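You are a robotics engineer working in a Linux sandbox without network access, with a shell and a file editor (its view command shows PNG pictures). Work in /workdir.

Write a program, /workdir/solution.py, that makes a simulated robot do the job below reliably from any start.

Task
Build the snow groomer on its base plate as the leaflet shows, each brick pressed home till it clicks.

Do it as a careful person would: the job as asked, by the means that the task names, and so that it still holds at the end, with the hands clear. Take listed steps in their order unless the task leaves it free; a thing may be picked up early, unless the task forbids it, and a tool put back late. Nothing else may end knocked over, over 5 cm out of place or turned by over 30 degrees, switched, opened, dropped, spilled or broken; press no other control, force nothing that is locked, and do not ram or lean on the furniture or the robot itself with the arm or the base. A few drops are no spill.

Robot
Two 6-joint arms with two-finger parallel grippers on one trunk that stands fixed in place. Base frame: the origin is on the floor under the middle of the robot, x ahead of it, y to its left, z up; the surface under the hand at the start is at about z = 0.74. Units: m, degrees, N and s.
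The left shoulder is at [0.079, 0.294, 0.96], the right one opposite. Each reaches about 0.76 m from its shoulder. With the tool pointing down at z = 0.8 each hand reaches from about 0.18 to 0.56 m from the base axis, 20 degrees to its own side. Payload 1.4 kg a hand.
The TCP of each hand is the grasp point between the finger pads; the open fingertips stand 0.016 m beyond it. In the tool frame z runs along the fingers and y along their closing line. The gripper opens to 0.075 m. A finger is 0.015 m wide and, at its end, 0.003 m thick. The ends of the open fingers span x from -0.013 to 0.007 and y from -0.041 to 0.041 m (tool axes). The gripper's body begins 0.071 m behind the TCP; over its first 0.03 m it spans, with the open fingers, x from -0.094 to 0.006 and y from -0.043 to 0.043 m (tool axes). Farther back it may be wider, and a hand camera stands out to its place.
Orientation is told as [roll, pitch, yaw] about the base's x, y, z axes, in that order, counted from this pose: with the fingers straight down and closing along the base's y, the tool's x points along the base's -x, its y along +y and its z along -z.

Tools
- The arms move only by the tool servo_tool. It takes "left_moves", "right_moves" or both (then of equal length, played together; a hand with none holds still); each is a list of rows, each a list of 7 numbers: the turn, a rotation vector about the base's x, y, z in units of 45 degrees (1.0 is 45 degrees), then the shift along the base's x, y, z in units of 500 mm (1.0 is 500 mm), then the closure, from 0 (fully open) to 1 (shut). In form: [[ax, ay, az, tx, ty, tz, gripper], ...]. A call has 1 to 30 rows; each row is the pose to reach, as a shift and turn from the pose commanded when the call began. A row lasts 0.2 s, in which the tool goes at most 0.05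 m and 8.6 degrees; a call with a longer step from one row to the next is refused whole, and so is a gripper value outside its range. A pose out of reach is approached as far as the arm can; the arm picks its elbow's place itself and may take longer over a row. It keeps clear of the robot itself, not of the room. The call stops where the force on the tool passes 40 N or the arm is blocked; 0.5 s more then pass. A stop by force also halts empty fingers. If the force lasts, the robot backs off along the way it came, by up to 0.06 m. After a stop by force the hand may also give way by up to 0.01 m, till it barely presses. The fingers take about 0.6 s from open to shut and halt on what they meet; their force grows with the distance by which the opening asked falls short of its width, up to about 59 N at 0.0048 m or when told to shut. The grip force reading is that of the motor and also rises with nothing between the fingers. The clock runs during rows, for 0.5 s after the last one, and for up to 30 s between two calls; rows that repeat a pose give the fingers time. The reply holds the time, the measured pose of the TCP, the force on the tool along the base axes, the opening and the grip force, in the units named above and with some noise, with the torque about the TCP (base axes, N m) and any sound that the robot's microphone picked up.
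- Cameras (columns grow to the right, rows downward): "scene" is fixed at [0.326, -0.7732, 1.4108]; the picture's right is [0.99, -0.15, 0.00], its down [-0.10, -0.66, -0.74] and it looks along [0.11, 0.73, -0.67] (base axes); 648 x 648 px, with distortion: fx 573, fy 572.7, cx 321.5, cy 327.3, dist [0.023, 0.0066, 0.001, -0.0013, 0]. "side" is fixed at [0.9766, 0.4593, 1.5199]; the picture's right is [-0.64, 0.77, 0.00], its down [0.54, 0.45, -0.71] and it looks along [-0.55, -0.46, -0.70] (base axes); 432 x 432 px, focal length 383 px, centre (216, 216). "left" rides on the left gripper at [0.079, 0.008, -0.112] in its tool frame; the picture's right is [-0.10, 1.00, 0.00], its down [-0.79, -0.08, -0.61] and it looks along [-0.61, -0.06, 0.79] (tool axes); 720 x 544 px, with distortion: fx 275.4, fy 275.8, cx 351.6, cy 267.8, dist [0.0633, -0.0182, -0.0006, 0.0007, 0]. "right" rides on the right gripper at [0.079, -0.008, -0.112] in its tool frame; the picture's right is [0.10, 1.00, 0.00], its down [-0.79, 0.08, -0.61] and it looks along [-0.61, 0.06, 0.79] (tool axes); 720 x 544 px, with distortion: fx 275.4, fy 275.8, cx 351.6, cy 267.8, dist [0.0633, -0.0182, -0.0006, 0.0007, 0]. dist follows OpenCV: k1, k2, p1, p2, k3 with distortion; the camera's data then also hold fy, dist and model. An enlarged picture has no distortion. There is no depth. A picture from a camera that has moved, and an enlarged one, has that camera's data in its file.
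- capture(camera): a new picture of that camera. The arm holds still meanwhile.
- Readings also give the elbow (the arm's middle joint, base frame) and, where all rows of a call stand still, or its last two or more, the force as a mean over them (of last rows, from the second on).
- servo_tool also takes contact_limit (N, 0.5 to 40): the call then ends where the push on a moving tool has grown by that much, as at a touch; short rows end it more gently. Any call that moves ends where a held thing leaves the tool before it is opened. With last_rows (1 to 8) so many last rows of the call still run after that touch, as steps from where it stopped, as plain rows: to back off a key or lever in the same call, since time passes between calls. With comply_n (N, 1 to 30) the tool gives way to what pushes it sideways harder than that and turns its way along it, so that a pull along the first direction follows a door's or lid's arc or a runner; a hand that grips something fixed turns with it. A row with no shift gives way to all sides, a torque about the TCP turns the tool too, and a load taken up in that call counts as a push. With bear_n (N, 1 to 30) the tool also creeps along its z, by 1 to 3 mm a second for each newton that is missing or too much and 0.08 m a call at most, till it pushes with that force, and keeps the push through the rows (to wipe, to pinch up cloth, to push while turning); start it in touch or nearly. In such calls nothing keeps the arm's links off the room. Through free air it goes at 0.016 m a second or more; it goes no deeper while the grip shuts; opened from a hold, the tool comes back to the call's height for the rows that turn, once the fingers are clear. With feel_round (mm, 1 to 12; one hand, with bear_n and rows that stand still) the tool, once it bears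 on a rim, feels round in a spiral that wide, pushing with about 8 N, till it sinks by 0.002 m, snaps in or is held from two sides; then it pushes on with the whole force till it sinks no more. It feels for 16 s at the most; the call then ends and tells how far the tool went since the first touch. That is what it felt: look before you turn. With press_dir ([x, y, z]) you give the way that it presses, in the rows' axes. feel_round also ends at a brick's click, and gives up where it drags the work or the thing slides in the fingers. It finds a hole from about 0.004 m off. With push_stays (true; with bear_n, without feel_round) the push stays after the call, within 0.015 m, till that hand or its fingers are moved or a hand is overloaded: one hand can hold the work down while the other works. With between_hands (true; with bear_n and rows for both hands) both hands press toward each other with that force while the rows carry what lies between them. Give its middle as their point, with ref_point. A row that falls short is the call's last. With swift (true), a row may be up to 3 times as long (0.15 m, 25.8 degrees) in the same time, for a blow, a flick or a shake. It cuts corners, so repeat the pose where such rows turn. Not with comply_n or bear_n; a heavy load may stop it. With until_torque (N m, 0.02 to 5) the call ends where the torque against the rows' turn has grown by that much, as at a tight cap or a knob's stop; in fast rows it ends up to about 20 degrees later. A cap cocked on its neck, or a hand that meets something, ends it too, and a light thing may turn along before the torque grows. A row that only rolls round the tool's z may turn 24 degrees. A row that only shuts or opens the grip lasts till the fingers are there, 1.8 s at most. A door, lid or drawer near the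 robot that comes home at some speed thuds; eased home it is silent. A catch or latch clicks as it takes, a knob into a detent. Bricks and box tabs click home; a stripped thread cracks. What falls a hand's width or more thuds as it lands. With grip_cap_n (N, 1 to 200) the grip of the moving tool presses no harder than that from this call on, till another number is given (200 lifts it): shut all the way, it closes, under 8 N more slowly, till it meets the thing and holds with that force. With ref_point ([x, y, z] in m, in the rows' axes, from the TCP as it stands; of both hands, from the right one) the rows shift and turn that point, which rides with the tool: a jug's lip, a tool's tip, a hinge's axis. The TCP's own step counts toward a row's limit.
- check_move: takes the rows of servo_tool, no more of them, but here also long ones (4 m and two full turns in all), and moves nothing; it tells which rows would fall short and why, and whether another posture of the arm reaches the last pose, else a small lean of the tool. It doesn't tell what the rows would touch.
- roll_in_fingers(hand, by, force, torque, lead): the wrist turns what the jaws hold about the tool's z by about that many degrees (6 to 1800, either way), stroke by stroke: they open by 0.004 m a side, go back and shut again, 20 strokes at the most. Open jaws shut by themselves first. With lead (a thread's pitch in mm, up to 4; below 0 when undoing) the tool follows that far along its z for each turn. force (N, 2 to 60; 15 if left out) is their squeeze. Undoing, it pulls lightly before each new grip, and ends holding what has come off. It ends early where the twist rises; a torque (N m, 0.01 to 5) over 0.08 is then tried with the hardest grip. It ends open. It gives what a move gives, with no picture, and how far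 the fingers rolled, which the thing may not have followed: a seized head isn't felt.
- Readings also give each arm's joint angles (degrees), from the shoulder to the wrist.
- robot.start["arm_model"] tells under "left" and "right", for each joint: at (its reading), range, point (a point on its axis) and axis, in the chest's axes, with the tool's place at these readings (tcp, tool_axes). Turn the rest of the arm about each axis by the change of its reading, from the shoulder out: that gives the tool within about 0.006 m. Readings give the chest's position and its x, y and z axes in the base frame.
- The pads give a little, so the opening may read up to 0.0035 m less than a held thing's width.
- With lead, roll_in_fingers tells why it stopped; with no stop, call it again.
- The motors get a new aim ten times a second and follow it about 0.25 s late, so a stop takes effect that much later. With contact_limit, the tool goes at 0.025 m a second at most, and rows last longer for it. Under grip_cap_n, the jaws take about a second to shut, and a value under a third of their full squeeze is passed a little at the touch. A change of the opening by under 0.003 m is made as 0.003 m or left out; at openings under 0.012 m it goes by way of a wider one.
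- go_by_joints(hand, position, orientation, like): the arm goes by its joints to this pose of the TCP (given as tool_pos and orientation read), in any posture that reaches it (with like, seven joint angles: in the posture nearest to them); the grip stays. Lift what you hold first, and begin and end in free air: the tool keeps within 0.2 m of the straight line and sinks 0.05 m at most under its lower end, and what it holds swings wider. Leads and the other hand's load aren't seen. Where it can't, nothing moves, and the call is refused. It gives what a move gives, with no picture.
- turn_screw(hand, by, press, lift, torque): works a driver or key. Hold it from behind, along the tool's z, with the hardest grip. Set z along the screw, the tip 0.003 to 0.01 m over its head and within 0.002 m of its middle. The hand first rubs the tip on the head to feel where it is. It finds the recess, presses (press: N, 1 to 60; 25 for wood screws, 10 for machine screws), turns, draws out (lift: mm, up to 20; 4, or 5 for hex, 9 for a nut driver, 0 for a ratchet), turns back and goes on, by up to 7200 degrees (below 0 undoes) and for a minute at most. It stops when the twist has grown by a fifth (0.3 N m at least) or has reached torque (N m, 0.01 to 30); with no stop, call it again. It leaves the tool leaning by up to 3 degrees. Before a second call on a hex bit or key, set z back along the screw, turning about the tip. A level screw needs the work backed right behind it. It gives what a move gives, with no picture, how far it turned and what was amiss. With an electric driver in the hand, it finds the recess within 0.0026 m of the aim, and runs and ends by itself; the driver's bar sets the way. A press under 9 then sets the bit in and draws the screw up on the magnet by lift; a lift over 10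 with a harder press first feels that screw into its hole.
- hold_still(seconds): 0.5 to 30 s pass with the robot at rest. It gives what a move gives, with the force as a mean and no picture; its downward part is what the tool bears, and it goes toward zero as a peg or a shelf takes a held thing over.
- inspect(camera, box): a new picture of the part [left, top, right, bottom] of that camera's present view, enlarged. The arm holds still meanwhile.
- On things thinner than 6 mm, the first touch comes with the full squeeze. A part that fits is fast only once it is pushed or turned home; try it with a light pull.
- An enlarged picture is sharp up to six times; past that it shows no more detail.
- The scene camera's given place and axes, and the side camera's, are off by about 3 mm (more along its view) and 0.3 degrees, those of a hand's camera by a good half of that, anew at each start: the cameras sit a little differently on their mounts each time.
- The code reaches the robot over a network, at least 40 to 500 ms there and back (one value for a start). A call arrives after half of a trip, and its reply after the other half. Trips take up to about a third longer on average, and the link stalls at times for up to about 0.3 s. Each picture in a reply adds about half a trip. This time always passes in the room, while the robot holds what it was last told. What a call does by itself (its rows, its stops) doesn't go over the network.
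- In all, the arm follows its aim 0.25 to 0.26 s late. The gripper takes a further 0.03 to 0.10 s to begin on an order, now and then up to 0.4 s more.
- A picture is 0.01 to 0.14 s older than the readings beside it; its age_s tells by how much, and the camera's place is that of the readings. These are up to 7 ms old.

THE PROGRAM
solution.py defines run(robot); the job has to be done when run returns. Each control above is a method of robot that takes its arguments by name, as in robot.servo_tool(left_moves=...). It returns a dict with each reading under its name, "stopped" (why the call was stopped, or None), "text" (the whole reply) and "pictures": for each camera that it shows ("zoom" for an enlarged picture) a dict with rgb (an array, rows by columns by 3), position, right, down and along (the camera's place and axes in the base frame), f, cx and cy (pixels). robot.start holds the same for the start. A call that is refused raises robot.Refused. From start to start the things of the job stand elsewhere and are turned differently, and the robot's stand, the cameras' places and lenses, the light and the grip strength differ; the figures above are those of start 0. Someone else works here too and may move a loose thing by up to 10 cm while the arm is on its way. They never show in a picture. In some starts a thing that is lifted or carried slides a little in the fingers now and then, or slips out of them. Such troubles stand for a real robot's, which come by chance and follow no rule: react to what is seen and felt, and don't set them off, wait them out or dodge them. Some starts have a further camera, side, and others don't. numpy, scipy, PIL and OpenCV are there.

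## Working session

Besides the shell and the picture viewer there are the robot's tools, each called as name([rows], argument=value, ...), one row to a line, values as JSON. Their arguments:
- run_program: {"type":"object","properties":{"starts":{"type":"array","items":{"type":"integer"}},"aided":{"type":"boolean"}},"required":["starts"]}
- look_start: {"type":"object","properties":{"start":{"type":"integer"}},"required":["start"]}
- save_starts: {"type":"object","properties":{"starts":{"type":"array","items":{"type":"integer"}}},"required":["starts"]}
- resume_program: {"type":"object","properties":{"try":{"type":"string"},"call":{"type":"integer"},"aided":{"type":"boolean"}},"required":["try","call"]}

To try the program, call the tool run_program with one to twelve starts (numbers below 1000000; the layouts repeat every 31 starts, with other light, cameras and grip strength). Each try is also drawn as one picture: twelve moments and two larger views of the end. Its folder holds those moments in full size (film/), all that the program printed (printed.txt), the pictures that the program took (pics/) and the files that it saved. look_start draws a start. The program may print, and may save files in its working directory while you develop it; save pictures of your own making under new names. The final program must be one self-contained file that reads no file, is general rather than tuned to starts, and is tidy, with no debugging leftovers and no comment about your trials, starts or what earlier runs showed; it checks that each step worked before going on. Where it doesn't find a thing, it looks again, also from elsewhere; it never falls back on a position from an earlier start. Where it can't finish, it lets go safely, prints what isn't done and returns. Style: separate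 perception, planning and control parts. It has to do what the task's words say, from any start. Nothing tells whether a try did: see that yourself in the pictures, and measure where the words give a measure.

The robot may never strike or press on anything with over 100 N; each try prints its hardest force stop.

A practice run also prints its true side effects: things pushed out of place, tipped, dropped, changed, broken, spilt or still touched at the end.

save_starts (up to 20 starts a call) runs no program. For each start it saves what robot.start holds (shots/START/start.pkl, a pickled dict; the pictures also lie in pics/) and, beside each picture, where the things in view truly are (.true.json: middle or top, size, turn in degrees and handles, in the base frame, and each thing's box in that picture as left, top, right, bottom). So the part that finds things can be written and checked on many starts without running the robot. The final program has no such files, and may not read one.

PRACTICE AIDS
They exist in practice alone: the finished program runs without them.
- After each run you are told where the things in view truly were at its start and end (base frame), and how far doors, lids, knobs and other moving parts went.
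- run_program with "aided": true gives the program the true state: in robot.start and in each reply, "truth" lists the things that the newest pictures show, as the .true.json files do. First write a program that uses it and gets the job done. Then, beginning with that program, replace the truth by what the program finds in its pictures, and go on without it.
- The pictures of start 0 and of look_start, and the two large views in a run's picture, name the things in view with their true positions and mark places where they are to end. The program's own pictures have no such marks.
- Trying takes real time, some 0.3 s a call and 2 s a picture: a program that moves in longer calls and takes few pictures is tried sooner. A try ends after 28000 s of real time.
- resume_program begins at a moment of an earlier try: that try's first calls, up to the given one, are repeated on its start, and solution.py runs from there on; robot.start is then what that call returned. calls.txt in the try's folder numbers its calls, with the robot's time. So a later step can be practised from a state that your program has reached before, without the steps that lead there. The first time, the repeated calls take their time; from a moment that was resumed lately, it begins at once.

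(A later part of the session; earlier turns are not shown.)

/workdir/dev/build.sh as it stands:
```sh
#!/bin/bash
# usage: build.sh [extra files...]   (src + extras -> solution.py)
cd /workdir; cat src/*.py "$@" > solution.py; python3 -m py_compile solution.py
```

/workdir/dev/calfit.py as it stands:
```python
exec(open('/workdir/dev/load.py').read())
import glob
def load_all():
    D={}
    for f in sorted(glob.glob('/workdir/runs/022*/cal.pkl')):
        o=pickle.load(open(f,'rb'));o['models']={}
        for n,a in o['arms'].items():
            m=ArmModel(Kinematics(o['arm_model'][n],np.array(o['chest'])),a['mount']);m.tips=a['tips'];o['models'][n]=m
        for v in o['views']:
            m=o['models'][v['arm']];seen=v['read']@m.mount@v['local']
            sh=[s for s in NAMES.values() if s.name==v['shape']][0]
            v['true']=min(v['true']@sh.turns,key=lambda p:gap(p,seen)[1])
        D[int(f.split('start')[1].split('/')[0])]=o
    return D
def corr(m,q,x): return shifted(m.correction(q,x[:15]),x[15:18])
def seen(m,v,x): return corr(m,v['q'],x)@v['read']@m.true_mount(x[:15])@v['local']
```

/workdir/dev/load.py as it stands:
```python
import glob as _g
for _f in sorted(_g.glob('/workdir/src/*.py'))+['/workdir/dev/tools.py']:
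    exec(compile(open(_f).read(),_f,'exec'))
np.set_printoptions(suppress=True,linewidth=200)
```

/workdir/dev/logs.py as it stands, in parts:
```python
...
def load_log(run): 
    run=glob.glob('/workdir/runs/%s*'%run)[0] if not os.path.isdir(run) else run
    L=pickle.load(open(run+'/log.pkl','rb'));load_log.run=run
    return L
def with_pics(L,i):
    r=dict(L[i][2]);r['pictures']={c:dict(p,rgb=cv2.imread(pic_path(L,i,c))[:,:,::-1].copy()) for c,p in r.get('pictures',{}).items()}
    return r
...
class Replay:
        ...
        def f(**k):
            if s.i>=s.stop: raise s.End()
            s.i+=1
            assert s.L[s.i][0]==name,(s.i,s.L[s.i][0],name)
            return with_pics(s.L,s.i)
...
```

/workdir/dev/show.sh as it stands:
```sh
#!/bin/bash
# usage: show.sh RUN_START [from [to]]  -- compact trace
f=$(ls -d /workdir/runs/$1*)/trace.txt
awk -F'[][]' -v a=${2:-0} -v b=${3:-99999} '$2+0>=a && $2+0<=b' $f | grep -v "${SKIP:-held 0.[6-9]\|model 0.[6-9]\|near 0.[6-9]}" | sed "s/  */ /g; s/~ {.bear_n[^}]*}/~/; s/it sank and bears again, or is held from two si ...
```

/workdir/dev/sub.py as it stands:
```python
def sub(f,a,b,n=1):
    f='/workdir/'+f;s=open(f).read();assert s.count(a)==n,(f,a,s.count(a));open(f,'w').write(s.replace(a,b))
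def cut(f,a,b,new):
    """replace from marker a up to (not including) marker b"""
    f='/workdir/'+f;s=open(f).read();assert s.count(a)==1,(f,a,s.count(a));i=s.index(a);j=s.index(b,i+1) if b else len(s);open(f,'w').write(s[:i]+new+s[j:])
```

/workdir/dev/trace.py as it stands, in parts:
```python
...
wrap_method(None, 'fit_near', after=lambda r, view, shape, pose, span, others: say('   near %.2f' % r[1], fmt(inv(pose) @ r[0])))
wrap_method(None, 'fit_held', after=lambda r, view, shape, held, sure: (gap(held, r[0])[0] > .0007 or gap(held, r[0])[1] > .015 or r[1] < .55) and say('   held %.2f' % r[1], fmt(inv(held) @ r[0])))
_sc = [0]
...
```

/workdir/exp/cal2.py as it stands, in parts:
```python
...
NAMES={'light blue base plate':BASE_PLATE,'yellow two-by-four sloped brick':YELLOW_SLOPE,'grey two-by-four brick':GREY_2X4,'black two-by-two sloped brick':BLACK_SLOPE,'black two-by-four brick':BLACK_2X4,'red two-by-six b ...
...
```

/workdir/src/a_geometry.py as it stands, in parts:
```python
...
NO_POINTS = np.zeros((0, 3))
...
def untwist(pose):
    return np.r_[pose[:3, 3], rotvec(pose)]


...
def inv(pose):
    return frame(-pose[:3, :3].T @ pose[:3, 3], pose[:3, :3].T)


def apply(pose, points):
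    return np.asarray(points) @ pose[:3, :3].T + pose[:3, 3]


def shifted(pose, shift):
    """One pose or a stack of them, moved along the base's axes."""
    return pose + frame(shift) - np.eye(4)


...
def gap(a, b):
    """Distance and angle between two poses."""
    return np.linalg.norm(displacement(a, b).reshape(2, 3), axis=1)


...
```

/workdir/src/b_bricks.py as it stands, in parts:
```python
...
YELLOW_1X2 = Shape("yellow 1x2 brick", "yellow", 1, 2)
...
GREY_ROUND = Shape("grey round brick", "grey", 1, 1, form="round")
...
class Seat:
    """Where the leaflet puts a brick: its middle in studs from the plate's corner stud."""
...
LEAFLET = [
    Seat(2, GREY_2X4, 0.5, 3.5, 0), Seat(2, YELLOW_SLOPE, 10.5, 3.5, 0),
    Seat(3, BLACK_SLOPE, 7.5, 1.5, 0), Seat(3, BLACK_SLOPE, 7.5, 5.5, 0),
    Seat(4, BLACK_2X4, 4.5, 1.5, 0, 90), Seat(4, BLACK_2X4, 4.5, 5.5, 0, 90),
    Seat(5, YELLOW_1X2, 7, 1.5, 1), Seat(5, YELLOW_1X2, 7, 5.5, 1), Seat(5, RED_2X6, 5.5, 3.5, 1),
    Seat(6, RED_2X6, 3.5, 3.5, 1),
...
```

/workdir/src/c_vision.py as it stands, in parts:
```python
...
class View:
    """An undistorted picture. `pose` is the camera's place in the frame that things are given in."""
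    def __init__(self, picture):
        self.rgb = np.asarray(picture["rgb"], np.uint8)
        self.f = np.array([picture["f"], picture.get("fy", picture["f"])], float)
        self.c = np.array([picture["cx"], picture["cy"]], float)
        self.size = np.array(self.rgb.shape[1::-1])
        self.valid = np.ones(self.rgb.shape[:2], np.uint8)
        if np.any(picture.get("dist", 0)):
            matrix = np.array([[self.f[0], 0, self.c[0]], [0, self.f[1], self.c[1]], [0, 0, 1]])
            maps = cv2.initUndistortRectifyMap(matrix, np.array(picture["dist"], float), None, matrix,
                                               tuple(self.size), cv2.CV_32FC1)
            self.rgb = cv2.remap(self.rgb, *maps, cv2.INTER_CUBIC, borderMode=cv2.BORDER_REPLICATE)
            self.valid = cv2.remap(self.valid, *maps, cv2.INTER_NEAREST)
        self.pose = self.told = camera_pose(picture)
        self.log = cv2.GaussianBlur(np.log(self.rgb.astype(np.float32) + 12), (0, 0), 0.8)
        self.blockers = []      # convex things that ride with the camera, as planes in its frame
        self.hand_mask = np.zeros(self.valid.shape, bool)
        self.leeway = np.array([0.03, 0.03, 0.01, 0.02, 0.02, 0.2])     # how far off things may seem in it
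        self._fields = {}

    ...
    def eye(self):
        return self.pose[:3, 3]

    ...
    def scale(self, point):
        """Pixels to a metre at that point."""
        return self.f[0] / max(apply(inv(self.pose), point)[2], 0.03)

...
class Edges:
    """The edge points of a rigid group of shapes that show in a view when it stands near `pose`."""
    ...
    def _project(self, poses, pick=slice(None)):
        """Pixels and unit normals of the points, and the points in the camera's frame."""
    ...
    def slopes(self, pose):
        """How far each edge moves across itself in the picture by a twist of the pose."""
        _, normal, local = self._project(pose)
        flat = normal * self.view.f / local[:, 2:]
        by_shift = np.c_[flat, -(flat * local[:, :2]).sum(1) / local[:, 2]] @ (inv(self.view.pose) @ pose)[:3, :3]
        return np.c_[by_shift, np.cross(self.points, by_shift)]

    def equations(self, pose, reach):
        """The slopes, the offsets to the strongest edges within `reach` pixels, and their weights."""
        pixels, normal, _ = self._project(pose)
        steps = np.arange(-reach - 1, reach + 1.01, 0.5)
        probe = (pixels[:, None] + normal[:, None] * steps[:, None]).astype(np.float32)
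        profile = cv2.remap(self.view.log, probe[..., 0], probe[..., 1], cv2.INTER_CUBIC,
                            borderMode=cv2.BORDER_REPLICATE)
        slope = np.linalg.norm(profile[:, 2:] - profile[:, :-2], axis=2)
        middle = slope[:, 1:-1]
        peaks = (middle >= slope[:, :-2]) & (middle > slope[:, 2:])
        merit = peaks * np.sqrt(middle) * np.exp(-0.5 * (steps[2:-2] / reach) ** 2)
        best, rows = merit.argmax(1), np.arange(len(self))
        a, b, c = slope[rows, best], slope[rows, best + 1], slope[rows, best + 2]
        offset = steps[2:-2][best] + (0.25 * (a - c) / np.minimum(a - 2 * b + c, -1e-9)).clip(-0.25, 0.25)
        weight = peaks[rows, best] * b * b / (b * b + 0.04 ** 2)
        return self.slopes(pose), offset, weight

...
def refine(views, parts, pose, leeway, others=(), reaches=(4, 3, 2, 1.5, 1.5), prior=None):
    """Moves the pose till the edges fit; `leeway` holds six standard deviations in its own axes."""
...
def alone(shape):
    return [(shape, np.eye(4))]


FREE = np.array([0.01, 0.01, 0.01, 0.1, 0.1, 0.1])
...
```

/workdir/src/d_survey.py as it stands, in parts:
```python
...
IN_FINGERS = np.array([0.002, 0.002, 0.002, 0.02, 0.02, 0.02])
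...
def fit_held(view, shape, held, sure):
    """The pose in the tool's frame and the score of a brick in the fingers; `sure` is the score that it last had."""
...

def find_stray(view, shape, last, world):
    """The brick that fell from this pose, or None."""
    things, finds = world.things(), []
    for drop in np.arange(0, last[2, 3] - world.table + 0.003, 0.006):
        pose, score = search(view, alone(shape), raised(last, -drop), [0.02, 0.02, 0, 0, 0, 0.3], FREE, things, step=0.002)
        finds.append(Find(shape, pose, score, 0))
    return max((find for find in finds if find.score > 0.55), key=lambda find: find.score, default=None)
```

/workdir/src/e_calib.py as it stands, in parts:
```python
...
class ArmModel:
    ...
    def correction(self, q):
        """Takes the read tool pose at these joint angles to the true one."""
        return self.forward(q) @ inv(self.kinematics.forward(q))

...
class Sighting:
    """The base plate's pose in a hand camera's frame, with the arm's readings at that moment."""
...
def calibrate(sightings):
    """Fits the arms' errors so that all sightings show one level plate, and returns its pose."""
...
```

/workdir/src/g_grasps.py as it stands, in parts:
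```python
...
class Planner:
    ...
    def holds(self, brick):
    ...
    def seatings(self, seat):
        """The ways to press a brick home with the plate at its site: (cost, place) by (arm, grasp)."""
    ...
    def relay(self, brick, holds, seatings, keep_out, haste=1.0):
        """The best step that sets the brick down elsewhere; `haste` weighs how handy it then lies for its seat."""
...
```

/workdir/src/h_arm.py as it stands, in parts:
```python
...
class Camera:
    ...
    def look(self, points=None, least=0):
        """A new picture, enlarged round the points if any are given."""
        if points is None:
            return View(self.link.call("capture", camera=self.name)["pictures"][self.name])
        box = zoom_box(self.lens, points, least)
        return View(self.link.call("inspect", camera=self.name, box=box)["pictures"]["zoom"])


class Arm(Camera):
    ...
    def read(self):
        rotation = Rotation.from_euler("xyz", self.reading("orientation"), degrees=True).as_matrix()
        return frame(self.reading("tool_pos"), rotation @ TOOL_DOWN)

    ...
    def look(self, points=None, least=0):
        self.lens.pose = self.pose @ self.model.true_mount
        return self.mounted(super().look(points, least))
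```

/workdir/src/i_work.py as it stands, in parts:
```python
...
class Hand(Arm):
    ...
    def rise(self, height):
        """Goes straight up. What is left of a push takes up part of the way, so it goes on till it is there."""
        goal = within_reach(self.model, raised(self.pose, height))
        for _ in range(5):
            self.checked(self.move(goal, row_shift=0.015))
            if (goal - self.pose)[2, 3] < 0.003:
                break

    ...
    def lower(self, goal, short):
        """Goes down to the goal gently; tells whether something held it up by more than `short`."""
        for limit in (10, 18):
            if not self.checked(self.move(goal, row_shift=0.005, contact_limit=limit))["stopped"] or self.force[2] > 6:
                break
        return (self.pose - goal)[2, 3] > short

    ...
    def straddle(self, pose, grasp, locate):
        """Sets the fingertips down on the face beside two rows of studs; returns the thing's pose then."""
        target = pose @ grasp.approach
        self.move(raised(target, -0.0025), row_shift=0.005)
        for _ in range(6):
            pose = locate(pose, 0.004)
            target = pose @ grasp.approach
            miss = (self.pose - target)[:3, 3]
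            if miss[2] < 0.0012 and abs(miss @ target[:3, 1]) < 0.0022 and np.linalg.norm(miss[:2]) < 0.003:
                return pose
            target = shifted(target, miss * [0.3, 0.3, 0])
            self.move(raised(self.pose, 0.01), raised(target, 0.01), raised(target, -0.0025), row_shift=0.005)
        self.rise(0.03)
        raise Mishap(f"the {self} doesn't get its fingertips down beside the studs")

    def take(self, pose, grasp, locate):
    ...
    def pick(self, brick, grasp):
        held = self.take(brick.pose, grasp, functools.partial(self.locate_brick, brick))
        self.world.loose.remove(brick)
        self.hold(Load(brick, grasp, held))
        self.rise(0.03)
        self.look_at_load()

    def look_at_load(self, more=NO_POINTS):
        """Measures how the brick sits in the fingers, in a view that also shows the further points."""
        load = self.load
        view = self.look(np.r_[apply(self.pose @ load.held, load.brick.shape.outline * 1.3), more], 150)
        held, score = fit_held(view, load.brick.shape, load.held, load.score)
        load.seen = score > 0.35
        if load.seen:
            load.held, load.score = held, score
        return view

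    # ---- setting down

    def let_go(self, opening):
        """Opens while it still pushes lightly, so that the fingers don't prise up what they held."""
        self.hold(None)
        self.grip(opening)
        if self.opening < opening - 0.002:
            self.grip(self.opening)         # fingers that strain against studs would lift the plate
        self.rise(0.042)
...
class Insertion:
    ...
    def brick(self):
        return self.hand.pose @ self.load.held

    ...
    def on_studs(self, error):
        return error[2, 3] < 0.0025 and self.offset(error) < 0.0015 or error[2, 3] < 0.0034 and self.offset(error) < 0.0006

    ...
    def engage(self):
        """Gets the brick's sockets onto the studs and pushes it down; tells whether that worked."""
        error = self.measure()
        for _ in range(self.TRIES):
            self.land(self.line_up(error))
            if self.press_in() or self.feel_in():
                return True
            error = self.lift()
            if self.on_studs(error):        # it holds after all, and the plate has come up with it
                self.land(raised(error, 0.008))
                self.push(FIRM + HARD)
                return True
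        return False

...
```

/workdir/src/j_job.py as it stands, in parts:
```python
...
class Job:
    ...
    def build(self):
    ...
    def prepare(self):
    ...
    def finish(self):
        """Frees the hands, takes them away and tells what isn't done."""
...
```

```bash
cd /workdir; a=$(grep "BUILD grey round" runs/021_start91/trace.txt | head -1 | sed 's/\[\([0-9]*\)\].*/\1/'); SKIP="xxxx" dev/show.sh 021_start91 $a $((a+130)) | head -90
```

```text
[736] STEP BUILD grey round brick right 0/16 cost 0.2 from [0.41 0.069] to [-0.024 -0.024] t=1416
[739] near 0.83 0.1 7.2 0.2 -0.1 0.2 3.3
[741] near 0.76 -2.7 -0.3 0.3 -0.1 -0.0 -8.3
[743] shut 14.8 -0.0 0.2 2.2 0.6 -0.0 -0.8
[745] held 0.69 0.2 0.4 -1.1 -0.6 -0.3 0.0
[748] held 0.61 1.0 0.2 -3.4 -0.1 3.8 0.0
[748] model 0.71 -1.5 0.8 -1.2 0.1 0.3 -0.2
[748] Ew -1.2 -0.7 20.9 0.1 3.5 0.4 off 1.37 s 0.61 0.71 F 2.6 1.7 -0.5
[750] held 0.63 -0.3 -0.1 0.9 -0.3 -0.7 -0.0
[750] E -5.3 -0.9 9.6 -0.2 -0.2 -0.3 off 5.36 s 0.63 0.74 F 0.2 0.2 -1.0
[752] E -3.9 -0.4 9.9 -0.5 -0.5 -0.1 off 3.96 s 0.62 0.74 F 3.3 0.5 -0.2
[754] E 0.2 -0.5 10.7 -0.3 -0.6 0.2 off 0.52 s 0.65 0.73 F -2.6 -1.5 0.2
[756] press 18 F 1.2 0.0 18.6 T 0.09 -0.05 -0.04
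[757] press 30 F -0.1 0.8 27.2 T 0.04 -0.12 0.01
[758] E 0.3 1.3 1.3 0.1 0.1 0.3 off 1.39 s 0.65 0.74 F -0.1 0.8 27.2
[759] press 36 F -2.4 -0.8 31.6 T 0.03 -0.19 0.0
[760] ~ {} the force on the tool passed its limit at 42 N (the readings are from after the stop)
[760] press 46 F -1.4 0.0 13.9 T 0.08 -0.05 -0.03
[761] press 2 F -1.0 0.1 1.4 T -0.03 -0.02 0.02
[765] model 0.68 3.8 -0.5 -1.2 0.3 0.2 -0.2
[765] DONE short 1 q [ 17. 39. 77. 64. 89. -68.]
[765] TAMP right [-24. -24. 103.] 0/0t
[767] model 0.68 1.1 -0.2 -1.3 0.1 0.3 0.2
[771] press 18 F 2.4 1.2 11.8 T 0.07 0.02 -0.01
[772] press 2 F 1.0 -0.4 1.0 T 0.01 -0.02 0.01
[773] short 1
[774] model 0.68 0.8 0.5 -1.4 0.3 0.2 -0.1
[774] seat grey round brick -4.9 -0.4 -8.0 -0.4 0.0 -6.9
[774] MISHAP the grey round brick isn't in its seat
[776] STRAY grey round brick ('0.70', '4.0 0.5 -9.0 -0.6 -0.6 -20.0')
[778] found | missing 0
[780] near 0.50 -7.9 18.1 -0.2 -0.0 -0.0 -0.0
[780] MISHAP no way on is seen
[782] found | missing 0
[784] near 0.48 6.7 -14.6 -0.2 -0.1 -0.1 -0.0
[784] MISHAP no way on is seen
[785] FINISH built 13 home 13 t=1522 plate 445.8 -186.8 740.3 0.0 0.0 88.8
[785] END cpu 212 MB 496
```

```bash
cd /workdir; for s in 71 81 85 91; do echo == $s; awk '/STEP/{if(l)print l; l=($3=="BUILD")?$4$5$6":":""} /held/&&l{l=l" ["$3" "$4","$5","$6"|"$7","$8","$9"]"} /press 18/&&l{l=l" p"} /feel /&&l{l=l" f"} END{print l}' runs/021_start$s/trace.txt | cut -c1-260; done
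```

```text
== 71
grey2x4brick: [0.75 -0.4,1.3,0.3|0.3,-0.1,0.0] p f [0.70 -0.0,0.1,-0.0|1.0,0.2,0.1] p
yellow2x4slope: [0.81 0.4,0.6,-0.3|0.3,0.1,0.1] [0.72 -0.3,-0.4,0.1|-0.8,-0.0,-0.6] [0.80 -0.5,0.2,0.7|0.3,0.1,0.2] p f [0.72 0.6,-0.2,-0.6|-0.3,-0.3,-0.2] p
black2x2slope: [0.84 0.4,0.5,-0.4|0.2,-0.1,0.1] p [{'bear_n': 15,,'feel_round':,8}|it,sank,and] f
black2x2slope: [0.76 -0.8,-0.4,-1.1|0.4,-0.6,-0.2] [0.65 -0.1,0.1,-1.0|0.0,-0.2,-0.1] [0.68 0.1,-0.1,0.9|-0.1,0.4,0.0] p f [0.61 -0.1,0.0,-0.9|0.3,-0.1,-0.0] [0.68 0.2,-0.0,1.0|-0.1,0.0,-0.0] [0.60 -0.1,0.1,-0.9|0.1,-0.3,-0.1] [0.68 0.2,-0.1,0.9|-0.2,0.2,0.1] 
black2x4brick: [0.79 -0.6,-0.7,-0.9|-0.1,0.0,0.0] [0.71 -0.2,0.4,-0.8|0.2,0.3,0.1] p f [0.58 0.3,0.3,-0.5|0.7,-0.8,-0.1] p p
black2x4brick: [0.75 0.6,0.6,-0.6|0.0,-0.4,0.2] p f p p
yellow1x2brick: [0.82 0.3,-0.6,-1.2|-0.1,-0.4,0.2] [0.66 0.0,0.0,-1.9|0.3,-4.0,-0.0] [0.65 0.5,0.3,0.9|0.4,0.3,-0.1] p f [0.62 0.6,0.0,0.7|-0.2,-0.1,-0.0] [0.67 -0.6,-0.1,-0.7|0.1,-0.1,0.0] [0.60 -0.7,-0.3,-1.8|-0.7,-1.5,0.4] [0.66 0.3,-0.0,1.1|0.2,1.1,0.0] [0
yellow1x2brick: [0.83 -1.0,-0.7,-0.7|-0.5,-0.2,0.5] [0.69 -0.4,0.2,-2.5|0.6,-3.6,-0.3] [0.67 0.3,-0.1,0.9|0.1,0.3,-0.0] p [{'bear_n': 15,,'feel_round':,8}|it,sank,and] f
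red2x6brick: p
red2x6brick: [0.84 0.6,-1.4,-0.3|-0.1,-0.3,-0.1] [0.78 -0.4,0.3,0.3|0.2,0.9,-0.0] p
white2x4brick: [0.79 0.5,-0.9,0.0|-0.1,-0.0,0.1] [0.72 -0.1,0.5,0.4|0.4,0.1,0.0] p f [0.73 0.1,-0.4,-0.1|-2.0,-0.2,0.2] p
red2x4plate: [0.82 -0.5,-0.8,-0.5|0.1,0.6,0.0] p
red2x4slope: [0.81 -0.3,-0.2,0.7|-0.3,0.1,-0.1] p f p f p f p
greyroundbrick: [0.65 1.7,0.4,-1.8|0.2,-0.5,-0.0] [0.57 1.5,0.6,-3.9|1.1,2.9,0.0] p [0.58 -0.2,-0.0,0.5|0.1,-1.1,-0.0]
orangeroundbrick: [0.74 -0.6,0.4,-0.8|-0.1,0.2,-0.1] [0.66 0.1,-0.7,0.4|-0.3,-0.0,0.3] [0.68 -0.1,-0.8,0.5|-0.2,0.2,0.0] p
== 81
grey2x4brick: [0.75 0.4,-0.2,1.2|-0.2,0.2,-0.0] p f p p
yellow2x4slope: p
black2x2slope: p [{'bear_n': 15,,'feel_round':,8}|it,sank,and] f p p
black2x2slope: [0.76 -1.3,0.3,0.1|-0.2,0.1,-0.2] p
black2x4brick: [0.70 -0.3,0.9,-0.1|0.1,-0.1,-0.0] p
black2x4brick: [0.71 0.3,-3.0,1.6|-0.4,0.1,0.1] p
yellow1x2brick: [0.73 0.5,0.4,-0.5|0.3,-0.3,-0.2] [0.60 0.2,0.1,-1.2|0.6,1.6,0.4] [0.70 -0.4,-0.1,1.1|-0.8,-1.3,-0.5] p [{'bear_n': 15,,'feel_round':,8}|it,sank,and] f
yellow1x2brick: [0.70 0.4,0.6,0.4|0.6,-0.1,-0.0] p
red2x6brick: [0.82 -0.5,1.9,2.1|0.3,0.0,0.0] p
red2x6brick: [0.80 0.4,1.0,-0.1|-0.0,-0.0,-0.6] p
white2x4brick: [0.73 0.5,-0.5,0.3|0.0,-0.0,-0.5] p
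red2x4plate: [0.81 0.4,-0.5,0.2|0.0,-0.2,-0.1] p
red2x4slope: [0.82 -0.5,0.3,-1.0|-0.1,-0.0,-0.2] p
greyroundbrick: [0.47 3.1,0.8,-3.8|-0.2,1.7,0.3] [0.58 -0.8,-0.4,0.8|-0.2,-0.3,0.0] [0.57 -0.4,-0.0,1.0|-0.4,-0.8,-0.0] p [0.56 -0.5,-0.1,1.0|0.0,-0.2,0.0] f [0.51 0.2,0.0,-0.7|-0.2,0.4,0.0] p
orangeroundbrick: [0.74 -0.4,0.5,1.4|0.1,-0.4,-0.0] p
== 85
grey2x4brick:
grey2x4brick: p
yellow2x4slope: p
black2x2slope: [0.71 -1.1,-0.1,0.3|0.4,0.0,-0.0] p [{'bear_n': 15,,'feel_round':,8}|it,sank,and] f
black2x2slope: [0.70 -0.6,-0.2,2.2|-0.2,0.1,0.2] p f p p
black2x4brick: [0.74 -0.2,-0.5,-1.1|-0.0,-0.2,0.1] p
black2x4brick: [0.72 -0.1,-0.4,1.7|-0.0,-0.3,-0.2] p f p p
yellow1x2brick: [0.79 1.3,-0.3,0.5|0.0,-0.1,-0.0] [0.67 0.3,-0.1,-1.4|-0.0,1.6,-0.0] [0.69 -0.7,0.2,1.6|0.2,-1.3,0.1] p [{'bear_n': 15,,'feel_round':,8}|it,sank,and] f
yellow1x2brick: [0.69 -0.0,0.0,-0.9|0.2,1.4,0.4] [0.73 -0.4,0.1,1.1|0.0,-1.0,-0.2] p f p [{'bear_n': 15,,'feel_round':,8}|it,sank,and] f
red2x6brick: p
red2x6brick: [0.81 -0.0,0.2,-1.1|-0.0,-4.0,-0.2] p
white2x4brick: [0.74 -0.2,0.7,0.4|-0.2,0.1,0.1] p f p
red2x4plate: [0.80 -0.5,0.2,0.5|-0.2,0.3,-0.1] p
red2x4slope: [0.80 -0.2,-0.3,0.7|-0.2,0.2,0.1] p
greyroundbrick: [0.60 -0.1,-0.2,-0.8|0.1,0.3,-0.0] p f p f [0.60 0.2,-0.0,-0.7|0.3,0.3,-0.0] p
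orangeroundbrick: [0.73 0.3,-1.0,0.2|-0.3,-0.2,-0.1] p
== 91
grey2x4brick: [0.81 0.2,0.9,-0.4|0.3,0.7,0.3] p
yellow2x4slope: [0.83 1.8,0.4,0.0|0.0,-0.8,0.1] [0.81 -0.4,0.1,0.6|0.1,0.3,0.1] p f p
black2x2slope: [0.79 -1.3,0.3,0.2|-0.2,0.3,-0.2] [0.68 0.2,0.0,-0.7|0.2,-0.0,0.2] p
black2x2slope: p [{'bear_n': 15,,'feel_round':,8}|it,sank,and] f [0.71 -0.3,0.0,0.7|0.1,-0.1,0.0] p p
black2x4brick: [0.74 -0.2,0.1,1.3|0.1,-0.4,1.1] p f p p
black2x4brick: [0.79 -0.3,-0.4,-0.8|-0.1,-0.5,0.3] p
yellow1x2brick: [0.86 -1.5,0.1,-0.6|-0.6,-0.1,0.2] [0.76 0.1,0.3,-1.8|0.6,0.9,0.2] [0.79 -0.3,-0.1,1.8|-0.2,-0.6,0.0] p f p
yellow1x2brick: [0.80 -0.3,-0.3,-1.5|-0.3,-0.4,0.5] [0.72 0.1,-0.8,1.8|-0.0,-0.1,0.3] p
red2x6brick: [0.81 -0.2,1.7,0.5|0.3,-0.2,0.1] p [0.74 0.0,-0.2,0.1|-0.9,-0.1,-0.0] f p p
red2x6brick: [0.83 -0.3,-1.8,0.2|-0.1,-1.3,0.3] [0.76 0.4,-0.1,0.0|-0.1,-1.1,-0.2] p
white2x4brick: [0.80 -0.4,0.4,0.6|0.3,0.0,0.2] p
red2x4plate: [0.81 -0.3,1.0,0.1|0.6,-0.2,0.3] [0.74 -0.1,-0.4,0.8|-0.5,0.2,0.1] p
red2x4slope: [0.81 -0.7,0.3,0.2|-0.2,0.1,0.1] p
greyroundbrick: [0.69 0.2,0.4,-1.1|-0.6,-0.3,0.0] [0.61 1.0,0.2,-3.4|-0.1,3.8,0.0] [0.63 -0.3,-0.1,0.9|-0.3,-0.7,-0.0] p p
```

```bash
cd /workdir; cat > /tmp/b.py <<'E'
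exec(open('/workdir/dev/calfit.py').read());exec(open('/workdir/dev/logs.py').read())
D=load_all();rows=[]
old=Edges.equations
def raw_eq(self,pose,reach):
    pixels, normal, _ = self._project(pose)
    steps = np.arange(-reach - 1, reach + 1.01, 0.5)
    probe = (pixels[:, None] + normal[:, None] * steps[:, None]).astype(np.float32)
    if not hasattr(self.view,'smooth'): self.view.smooth=cv2.GaussianBlur(self.view.rgb.astype(np.float32)+12,(0,0),.8)
    profile = cv2.remap(self.view.smooth, probe[..., 0], probe[..., 1], cv2.INTER_CUBIC, borderMode=cv2.BORDER_REPLICATE)
    profile/=profile.mean(1,keepdims=True)
    slope = np.linalg.norm(profile[:, 2:] - profile[:, :-2], axis=2)
    middle = slope[:, 1:-1]
    peaks = (middle >= slope[:, :-2]) & (middle > slope[:, 2:])
    merit = peaks * np.sqrt(middle) * np.exp(-0.5 * (steps[2:-2] / reach) ** 2)
    best, rows = merit.argmax(1), np.arange(len(self))
    a, b, c = slope[rows, best], slope[rows, best + 1], slope[rows, best + 2]
    offset = steps[2:-2][best] + (0.25 * (a - c) / np.minimum(a - 2 * b + c, -1e-9)).clip(-0.25, 0.25)
    weight = peaks[rows, best] * b * b / (b * b + 0.04 ** 2)
    return self.slopes(pose), offset, weight
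for st,o in D.items():
    L=load_log('022_start%d/'%st)
    S=[Sighting(o['models'][v['arm']],v['q'],v['read'],v['local']) for v in o['views'] if v['kind']!='brick'];P=calibrate(S)
    for v in o['views']:
        if v['kind']!='brick' or v['score']<.6: continue
        m=o['models'][v['arm']]
        i=[i for i,x in enumerate(L) if x[0]=='inspect' and x[1]['camera']==v['arm'] and np.allclose(np.radians(x[2][v['arm']+'_joint angles'])[m.kinematics.used],v['q'])][0]
        view=View(with_pics(L,i)['pictures']['zoom']);view.pose=np.eye(4)
        sh=[s for s in NAMES.values() if s.name==v['shape']][0]
        cam=m.correction(v['q'])@v['read']@m.true_mount;true=inv(cam)@shifted(v['true'],(P-o['views'][0]['true'])[:3,3])
        r=[]
        for eq in (old,raw_eq):
            Edges.equations=eq;p=refine([view],alone(sh),v['local'],FREE)
            r.append(1e3*(np.linalg.norm(p[:3,3])-np.linalg.norm(true[:3,3])))
        rows.append((sh.name,*r,view.f[0]/275,np.linalg.norm(true[:3,3])))
for n in sorted(set(r[0] for r in rows)):
    A=np.array([r[1:] for r in rows if r[0]==n]);print('%20s'%n,len(A),'median depth err log/raw',np.median(A,0).round(2),'diff',(A[:,0]-A[:,1]).mean().round(2),(A[:,0]-A[:,1]).std().round(2))
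E
OMP_NUM_THREADS=1 python3 /tmp/b.py
```

```text
Traceback (most recent call last):
  File "/tmp/b.py", line 21, in <module>
    L=load_log('022_start%d/'%st)
  File "<string>", line 5, in load_log
FileNotFoundError: [Errno 2] No such file or directory: '/workdir/runs/022_start1/film/log.pkl'
```

```bash
cd /workdir; sed -i "s#L=load_log('022_start%d/'%st)#L=load_log('/workdir/runs/022_start%d'%st)#" /tmp/b.py; OMP_NUM_THREADS=1 python3 /tmp/b.py
```

```text
Traceback (most recent call last):
  File "/tmp/b.py", line 26, in <module>
    i=[i for i,x in enumerate(L) if x[0]=='inspect' and x[1]['camera']==v['arm'] and np.allclose(np.radians(x[2][v['arm']+'_joint angles'])[m.kinematics.used],v['q'])][0]
                                                                                                            ~~~~^^^^^^^^^^^^^^^^^^^^^^^^^^
KeyError: 'right_joint angles'
```

```bash
cd /workdir; sed -i "s#np.radians(x\[2\]\[v#np.radians(L[max(j for j in range(i+1) if v['arm']+'_joint angles' in L[j][2])][2][v#" /tmp/b.py; OMP_NUM_THREADS=1 python3 /tmp/b.py
```

```text
     black 2x2 slope 17 median depth err log/raw [0.83 0.24 2.09 0.2 ] diff 0.41 0.3
     black 2x4 brick 27 median depth err log/raw [0.95 0.81 1.91 0.2 ] diff 0.23 0.12
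      grey 2x4 brick 13 median depth err log/raw [0.53 0.57 1.86 0.19] diff -0.02 0.12
       red 2x4 plate 11 median depth err log/raw [0.92 0.57 1.95 0.19] diff 0.3 0.26
       red 2x4 slope 12 median depth err log/raw [0.55 0.53 1.93 0.19] diff 0.17 0.18
       red 2x6 brick 15 median depth err log/raw [1.13 0.93 1.93 0.2 ] diff 0.25 0.57
     white 2x4 brick 10 median depth err log/raw [-0.26 -0.07  1.93  0.2 ] diff -0.2 0.14
    yellow 1x2 brick 23 median depth err log/raw [1.32 0.78 2.01 0.2 ] diff 0.84 0.8
    yellow 2x4 slope 14 median depth err log/raw [0.45 0.09 2.02 0.21] diff 0.56 0.72
```

```bash
cd /workdir; for s in 70 71 81 85 86 91; do awk '/STEP/{n=$4$5$6} /  E /{e=$3" "$4" "$5" | "$6" "$7" "$8" off "$11} /press 36/{print n, e, "F",$5,$6,$7,"T",$9,$10}' runs/021_start$s/trace.txt; done; a=$(grep "BUILD black 2x2" runs/021_start85/trace.txt | tail -1 | sed 's/\[\([0-9]*\)\].*/\1/'); dev/show.sh 021_start85 $a $((a+48))
```

```text
yellow2x4slope -0.5 -0.2 0.5 | -1.4 -1.5 0.0 off 0.58 F 4.8 1.9 30.5 T -0.21 -0.03
black2x2slope -0.3 -0.1 1.2 | -3.5 -4.5 -0.5 off 0.41 F -0.2 2.8 29.8 T -0.03 -0.04
grey2x4brick 0.1 -0.1 1.4 | -2.8 -0.2 -0.1 off 0.18 F -3.6 -0.2 32.4 T 0.21 -0.31
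black2x2slope -0.4 -0.0 -0.6 | 1.9 -0.0 0.2 off 0.38 F 5.3 1.3 35.8 T -0.3 0.27
black2x4brick -0.1 0.3 -0.1 | 0.2 1.7 -0.2 off 0.39 F -4.5 1.4 33.3 T 0.0 -0.24
black2x4brick -0.1 -0.2 0.5 | 0.1 -0.8 -0.0 off 0.23 F -2.2 3.2 32.1 T -0.1 0.05
greyroundbrick 0.3 0.1 1.4 | 0.6 -1.3 -0.2 off 0.28 F -0.9 0.4 31.3 T -0.09 -0.19
grey2x4brick -0.0 0.1 1.5 | 2.7 0.1 0.1 off 0.15 F -1.4 -1.8 31.5 T 0.09 -0.19
black2x2slope -0.0 0.0 0.2 | 0.6 -0.5 0.2 off 0.07 F 5.8 -0.3 35.3 T 0.05 0.35
red2x6brick -0.0 -0.2 0.3 | 0.1 -0.3 0.0 off 0.25 F 8.0 1.3 32.2 T 0.25 0.38
black2x2slope 0.2 -0.0 0.6 | 1.9 -0.9 -0.2 off 0.22 F 6.4 -0.8 36.9 T -0.04 0.3
black2x4brick 0.1 -0.1 0.5 | -0.3 -2.5 0.0 off 0.16 F 2.3 -2.0 33.7 T 0.13 0.15
grey2x4brick -0.1 -0.0 0.2 | 0.0 0.8 0.1 off 0.13 F -2.2 0.6 31.3 T -0.22 -0.33
yellow2x4slope 0.2 -0.0 0.5 | -0.5 -1.1 -0.1 off 0.23 F 6.9 2.5 35.6 T -0.06 0.25
black2x2slope 0.4 0.0 -0.2 | -0.2 -1.0 0.2 off 0.42 F 3.9 3.2 32.1 T -0.25 0.27
black2x4brick 0.0 0.3 1.0 | 2.2 1.1 -0.1 off 0.35 F -4.9 3.7 31.4 T -0.35 -0.31
red2x6brick 0.0 -0.2 1.6 | 0.7 2.7 0.1 off 0.25 F 7.0 4.4 33.8 T -0.1 0.61
greyroundbrick 0.3 1.3 1.3 | 0.1 0.1 0.3 off 1.39 F -2.4 -0.8 31.6 T 0.03 -0.19
[246] STEP BUILD black 2x2 slope left 0/32 cost 0.2 from [0.513 0.056] to [0.032 0.032] t=425
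[253] shut 30.8 -0.4 -0.1 1.6 -0.2 -0.1 -0.3
[259] Ew -0.3 -1.6 23.4 0.3 -0.4 0.0 off 1.61 s 0.65 0.76 F -0.7 -1.0 2.1
[261] E -0.9 -2.3 7.1 -0.2 -0.3 -0.4 off 2.45 s 0.68 0.72 F -0.9 0.2 1.3
[263] E -1.2 -0.2 5.2 -0.1 -0.0 -0.4 off 1.26 s 0.65 0.72 F -5.5 1.5 0.6
[265] E -1.5 -0.2 4.2 0.0 0.0 -0.0 off 1.50 s 0.66 0.71 F 5.0 -0.5 1.5
[267] E -1.3 -0.3 4.5 -0.1 -0.0 0.0 off 1.37 s 0.65 0.72 F 0.5 0.4 -1.3
[269] E 0.4 1.4 9.0 0.5 0.0 0.1 off 1.49 s 0.70 0.73 F -6.8 2.3 1.0
[271] E -1.1 -2.3 6.0 -0.6 0.3 -0.0 off 2.57 s 0.67 0.72 F 2.1 -0.1 -1.3
[273] E -0.2 -0.5 7.6 -0.4 0.1 -0.2 off 0.53 s 0.66 0.73 F -4.5 1.0 0.4
[275] press 18 F 1.0 -1.0 21.2 T -0.16 -0.19 0.0
[276] press 30 F -0.8 0.4 27.3 T -0.16 -0.24 -0.04
[277] E -0.3 -1.7 4.1 0.3 0.2 -0.1 off 1.76 s 0.67 0.73 F -0.8 0.4 27.3
[278] press 9 F -4.8 1.3 8.9 T -0.02 -0.05 -0.04
[279] ~ went: [0.0012, -0.0038, -0.0033]
[279] feel F 4.8 -1.7 10.3 dt 16.8
[280] Ew 0.2 -0.1 0.8 2.0 -1.5 -0.1 off 0.21 s 0.63 0.75 F 4.8 -1.7 10.3
[281] E 0.2 -0.0 1.0 2.0 -1.8 -0.1 off 0.16 s 0.65 0.72 F 4.8 -1.7 10.3
[282] press 18 F 4.8 -0.4 17.9 T 0.09 0.35 0.04
[283] press 30 F 3.8 -0.2 26.6 T 0.17 0.23 0.08
[284] E 0.2 -0.0 0.6 1.9 -0.9 -0.2 off 0.22 s 0.65 0.73 F 3.8 -0.2 26.6
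[285] press 36 F 6.4 -0.8 36.9 T -0.04 0.3 0.03
[286] ~ {} the force on the tool passed its limit at 41 N (the readings are from after the stop)
[286] press 46 F 0.6 -0.8 16.0 T -0.29 0.13 0.04
[287] press 2 F -4.2 1.6 -0.3 T -0.05 -0.03 0.06
[291] DONE short 1 q [ 13. 60. 52. 63. 92. -66.]
[291] TAMP left [24. 32. 46.] 0/0t
```

```bash
cd /workdir; grep -l "slipped\|left the tool" runs/*/trace.txt; python3 - <<'E'
exec(open('/workdir/dev/sub.py').read())
f='src/c_vision.py'
sub(f,'''        self.log = cv2.GaussianBlur(np.log(self.rgb.astype(np.float32) + 12), (0, 0), 0.8)
''','''        self.smooth = cv2.GaussianBlur(self.rgb.astype(np.float32) + 12, (0, 0), 0.8)
        self.log = cv2.GaussianBlur(np.log(self.rgb.astype(np.float32) + 12), (0, 0), 0.8)
''')
sub(f,'''        profile = cv2.remap(self.view.log, probe[..., 0], probe[..., 1], cv2.INTER_CUBIC,
                            borderMode=cv2.BORDER_REPLICATE)
        slope = np.linalg.norm(profile[:, 2:] - profile[:, :-2], axis=2)
''','''        profile = cv2.remap(self.view.smooth, probe[..., 0], probe[..., 1], cv2.INTER_CUBIC,
                            borderMode=cv2.BORDER_REPLICATE)
        slope = np.linalg.norm((profile[:, 2:] - profile[:, :-2]) / profile.mean(1, keepdims=True), axis=2)
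''')
f='src/d_survey.py'
sub(f,'''def find_stray(''','''def sits_as_before(view, shape, held):
    """Whether the edges of a brick in the fingers still show where they did."""
    pose = view.tool @ held
    edges = Edges(view, alone(shape), pose)
    fitted = refine([view], alone(shape), pose, IN_FINGERS)
    if len(edges) < 10 or edges.score(fitted) < 0.45:
        return False
    moved = edges.slopes(pose) @ untwist(inv(pose) @ fitted)
    return np.sqrt(np.mean(moved ** 2)) < max(1.0, 0.0002 * view.scale(pose[:3, 3]))


def find_stray(''')
f='src/i_work.py'
cut(f,'    def look_at_load(self','    # ---- setting down','''    def measure_load(self):
        """Measures how the brick sits in the fingers. Only a close view tells its distance well."""
        load = self.load
        view = self.look(apply(self.pose @ load.held, load.brick.shape.outline * 1.3))
        held, score = fit_held(view, load.brick.shape, load.held, load.score)
        load.seen = score > 0.35
        if load.seen:
            load.held, load.score = held, score

    def look_at_load(self, more):
        """A view of the brick in the fingers and of further points; it is measured anew if it has slid."""
        load = self.load
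        view = self.look(np.r_[apply(self.pose @ load.held, load.brick.shape.outline * 1.3), more], 150)
        if not (load.seen and sits_as_before(view, load.brick.shape, load.held)):
            self.measure_load()
        return view

''')
sub(f,'''        self.rise(0.03)
        self.look_at_load()
''','''        self.rise(0.03)
        self.measure_load()
''')
sub(f,'''        self.look_at_load()
        if self.lower(goal''','''        self.measure_load()
        if self.lower(goal''')
sub(f,'''        return error[2, 3] < 0.0025 and self.offset(error) < 0.0015 or''','''        return error[2, 3] < 0.0025 and self.offset(error) < 0.0009 or''')
sub(f,'''            if self.on_studs(error):        # it holds after all, and the plate has come up with it''','''            if error[2, 3] < 0.0035 and self.offset(error) < 0.002:     # it holds after all, and has lifted the plate''')
f='dev/trace.py'
sub(f,'''(gap(held, r[0])[0] > .0007 or gap(held, r[0])[1] > .015 or r[1] < .55) and say''','''say''')
E
cat > exp/small.py <<'E'

LEAFLET_ALL=list(LEAFLET)
def _run(robot):
    job=Job(robot)
    job.prepare()
    LEAFLET[:]=[Seat(2,GREY_ROUND,4,2,0),Seat(2,YELLOW_1X2,7,1.5,0),Seat(2,YELLOW_1X2,7,5.5,0)]
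    job.world.missing=lambda: []
    job.planner.clear=lambda brick,keep_out=NO_POINTS,holds=None: job.planner.relay(brick,holds or job.planner.holds(brick),job.planner.seatings(([s for s in LEAFLET if s.shape is brick.shape]+LEAFLET)[0]),keep_out,haste=.3)
    job.build();job.finish()
E
dev/build.sh dev/trace.py exp/small.py
```

```text
runs/021_start70/trace.txt
```

```bash
cd /workdir; grep -B12 -A4 "slipped\|left the tool" runs/021_start70/trace.txt | cut -c1-170 | head -60
```

```text
[65] STEP relay red 2x6 brick right 20/32 cost 4.2 from [ 0.544 -0.229] to [ 0.61 -0.33] t=143
[67]    near 0.85 2.4 0.5 -7.0 -0.3 -0.3 0.1
[69]    near 0.85 0.4 0.1 0.0 0.1 -0.0 0.1
[71]    shut 30.8 1.6 -0.0 0.3 -0.1 0.3 0.3
[77]       ~ {'contact_limit': 10} contact
[78]       ~ {'contact_limit': 18} contact
[79] MISHAP something is in the way of the red 2x6 brick
[87]    found  | missing 0
[87] STEP drag right 20/25t cost 3.9 from [ 0.57  -0.075] to [ 0.47 -0.19] t=196
[89]    model 0.79 -6.4 5.5 -1.6 0.2 0.1 -0.2
[100]    shut 24.4 1.4 -0.1 -0.6 -0.2 -0.5 -0.0
[102]    press 2 F 0.7 2.0 15.6 T -0.04 0.14 0.14
[103]       ~ {} the held thing left the tool
[103]    press 2 F 0.0 0.3 1.3 T -0.01 0.01 -0.05
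[107]    model 0.76 -27.2 15.5 -4.2 0.2 -0.3 0.5
[107] STEP drag right 0/25t cost 3.5 from [ 0.505 -0.187] to [ 0.47 -0.19] t=235
[109]    model 0.84 -3.2 0.5 -6.2 -0.4 -0.3 0.1
```

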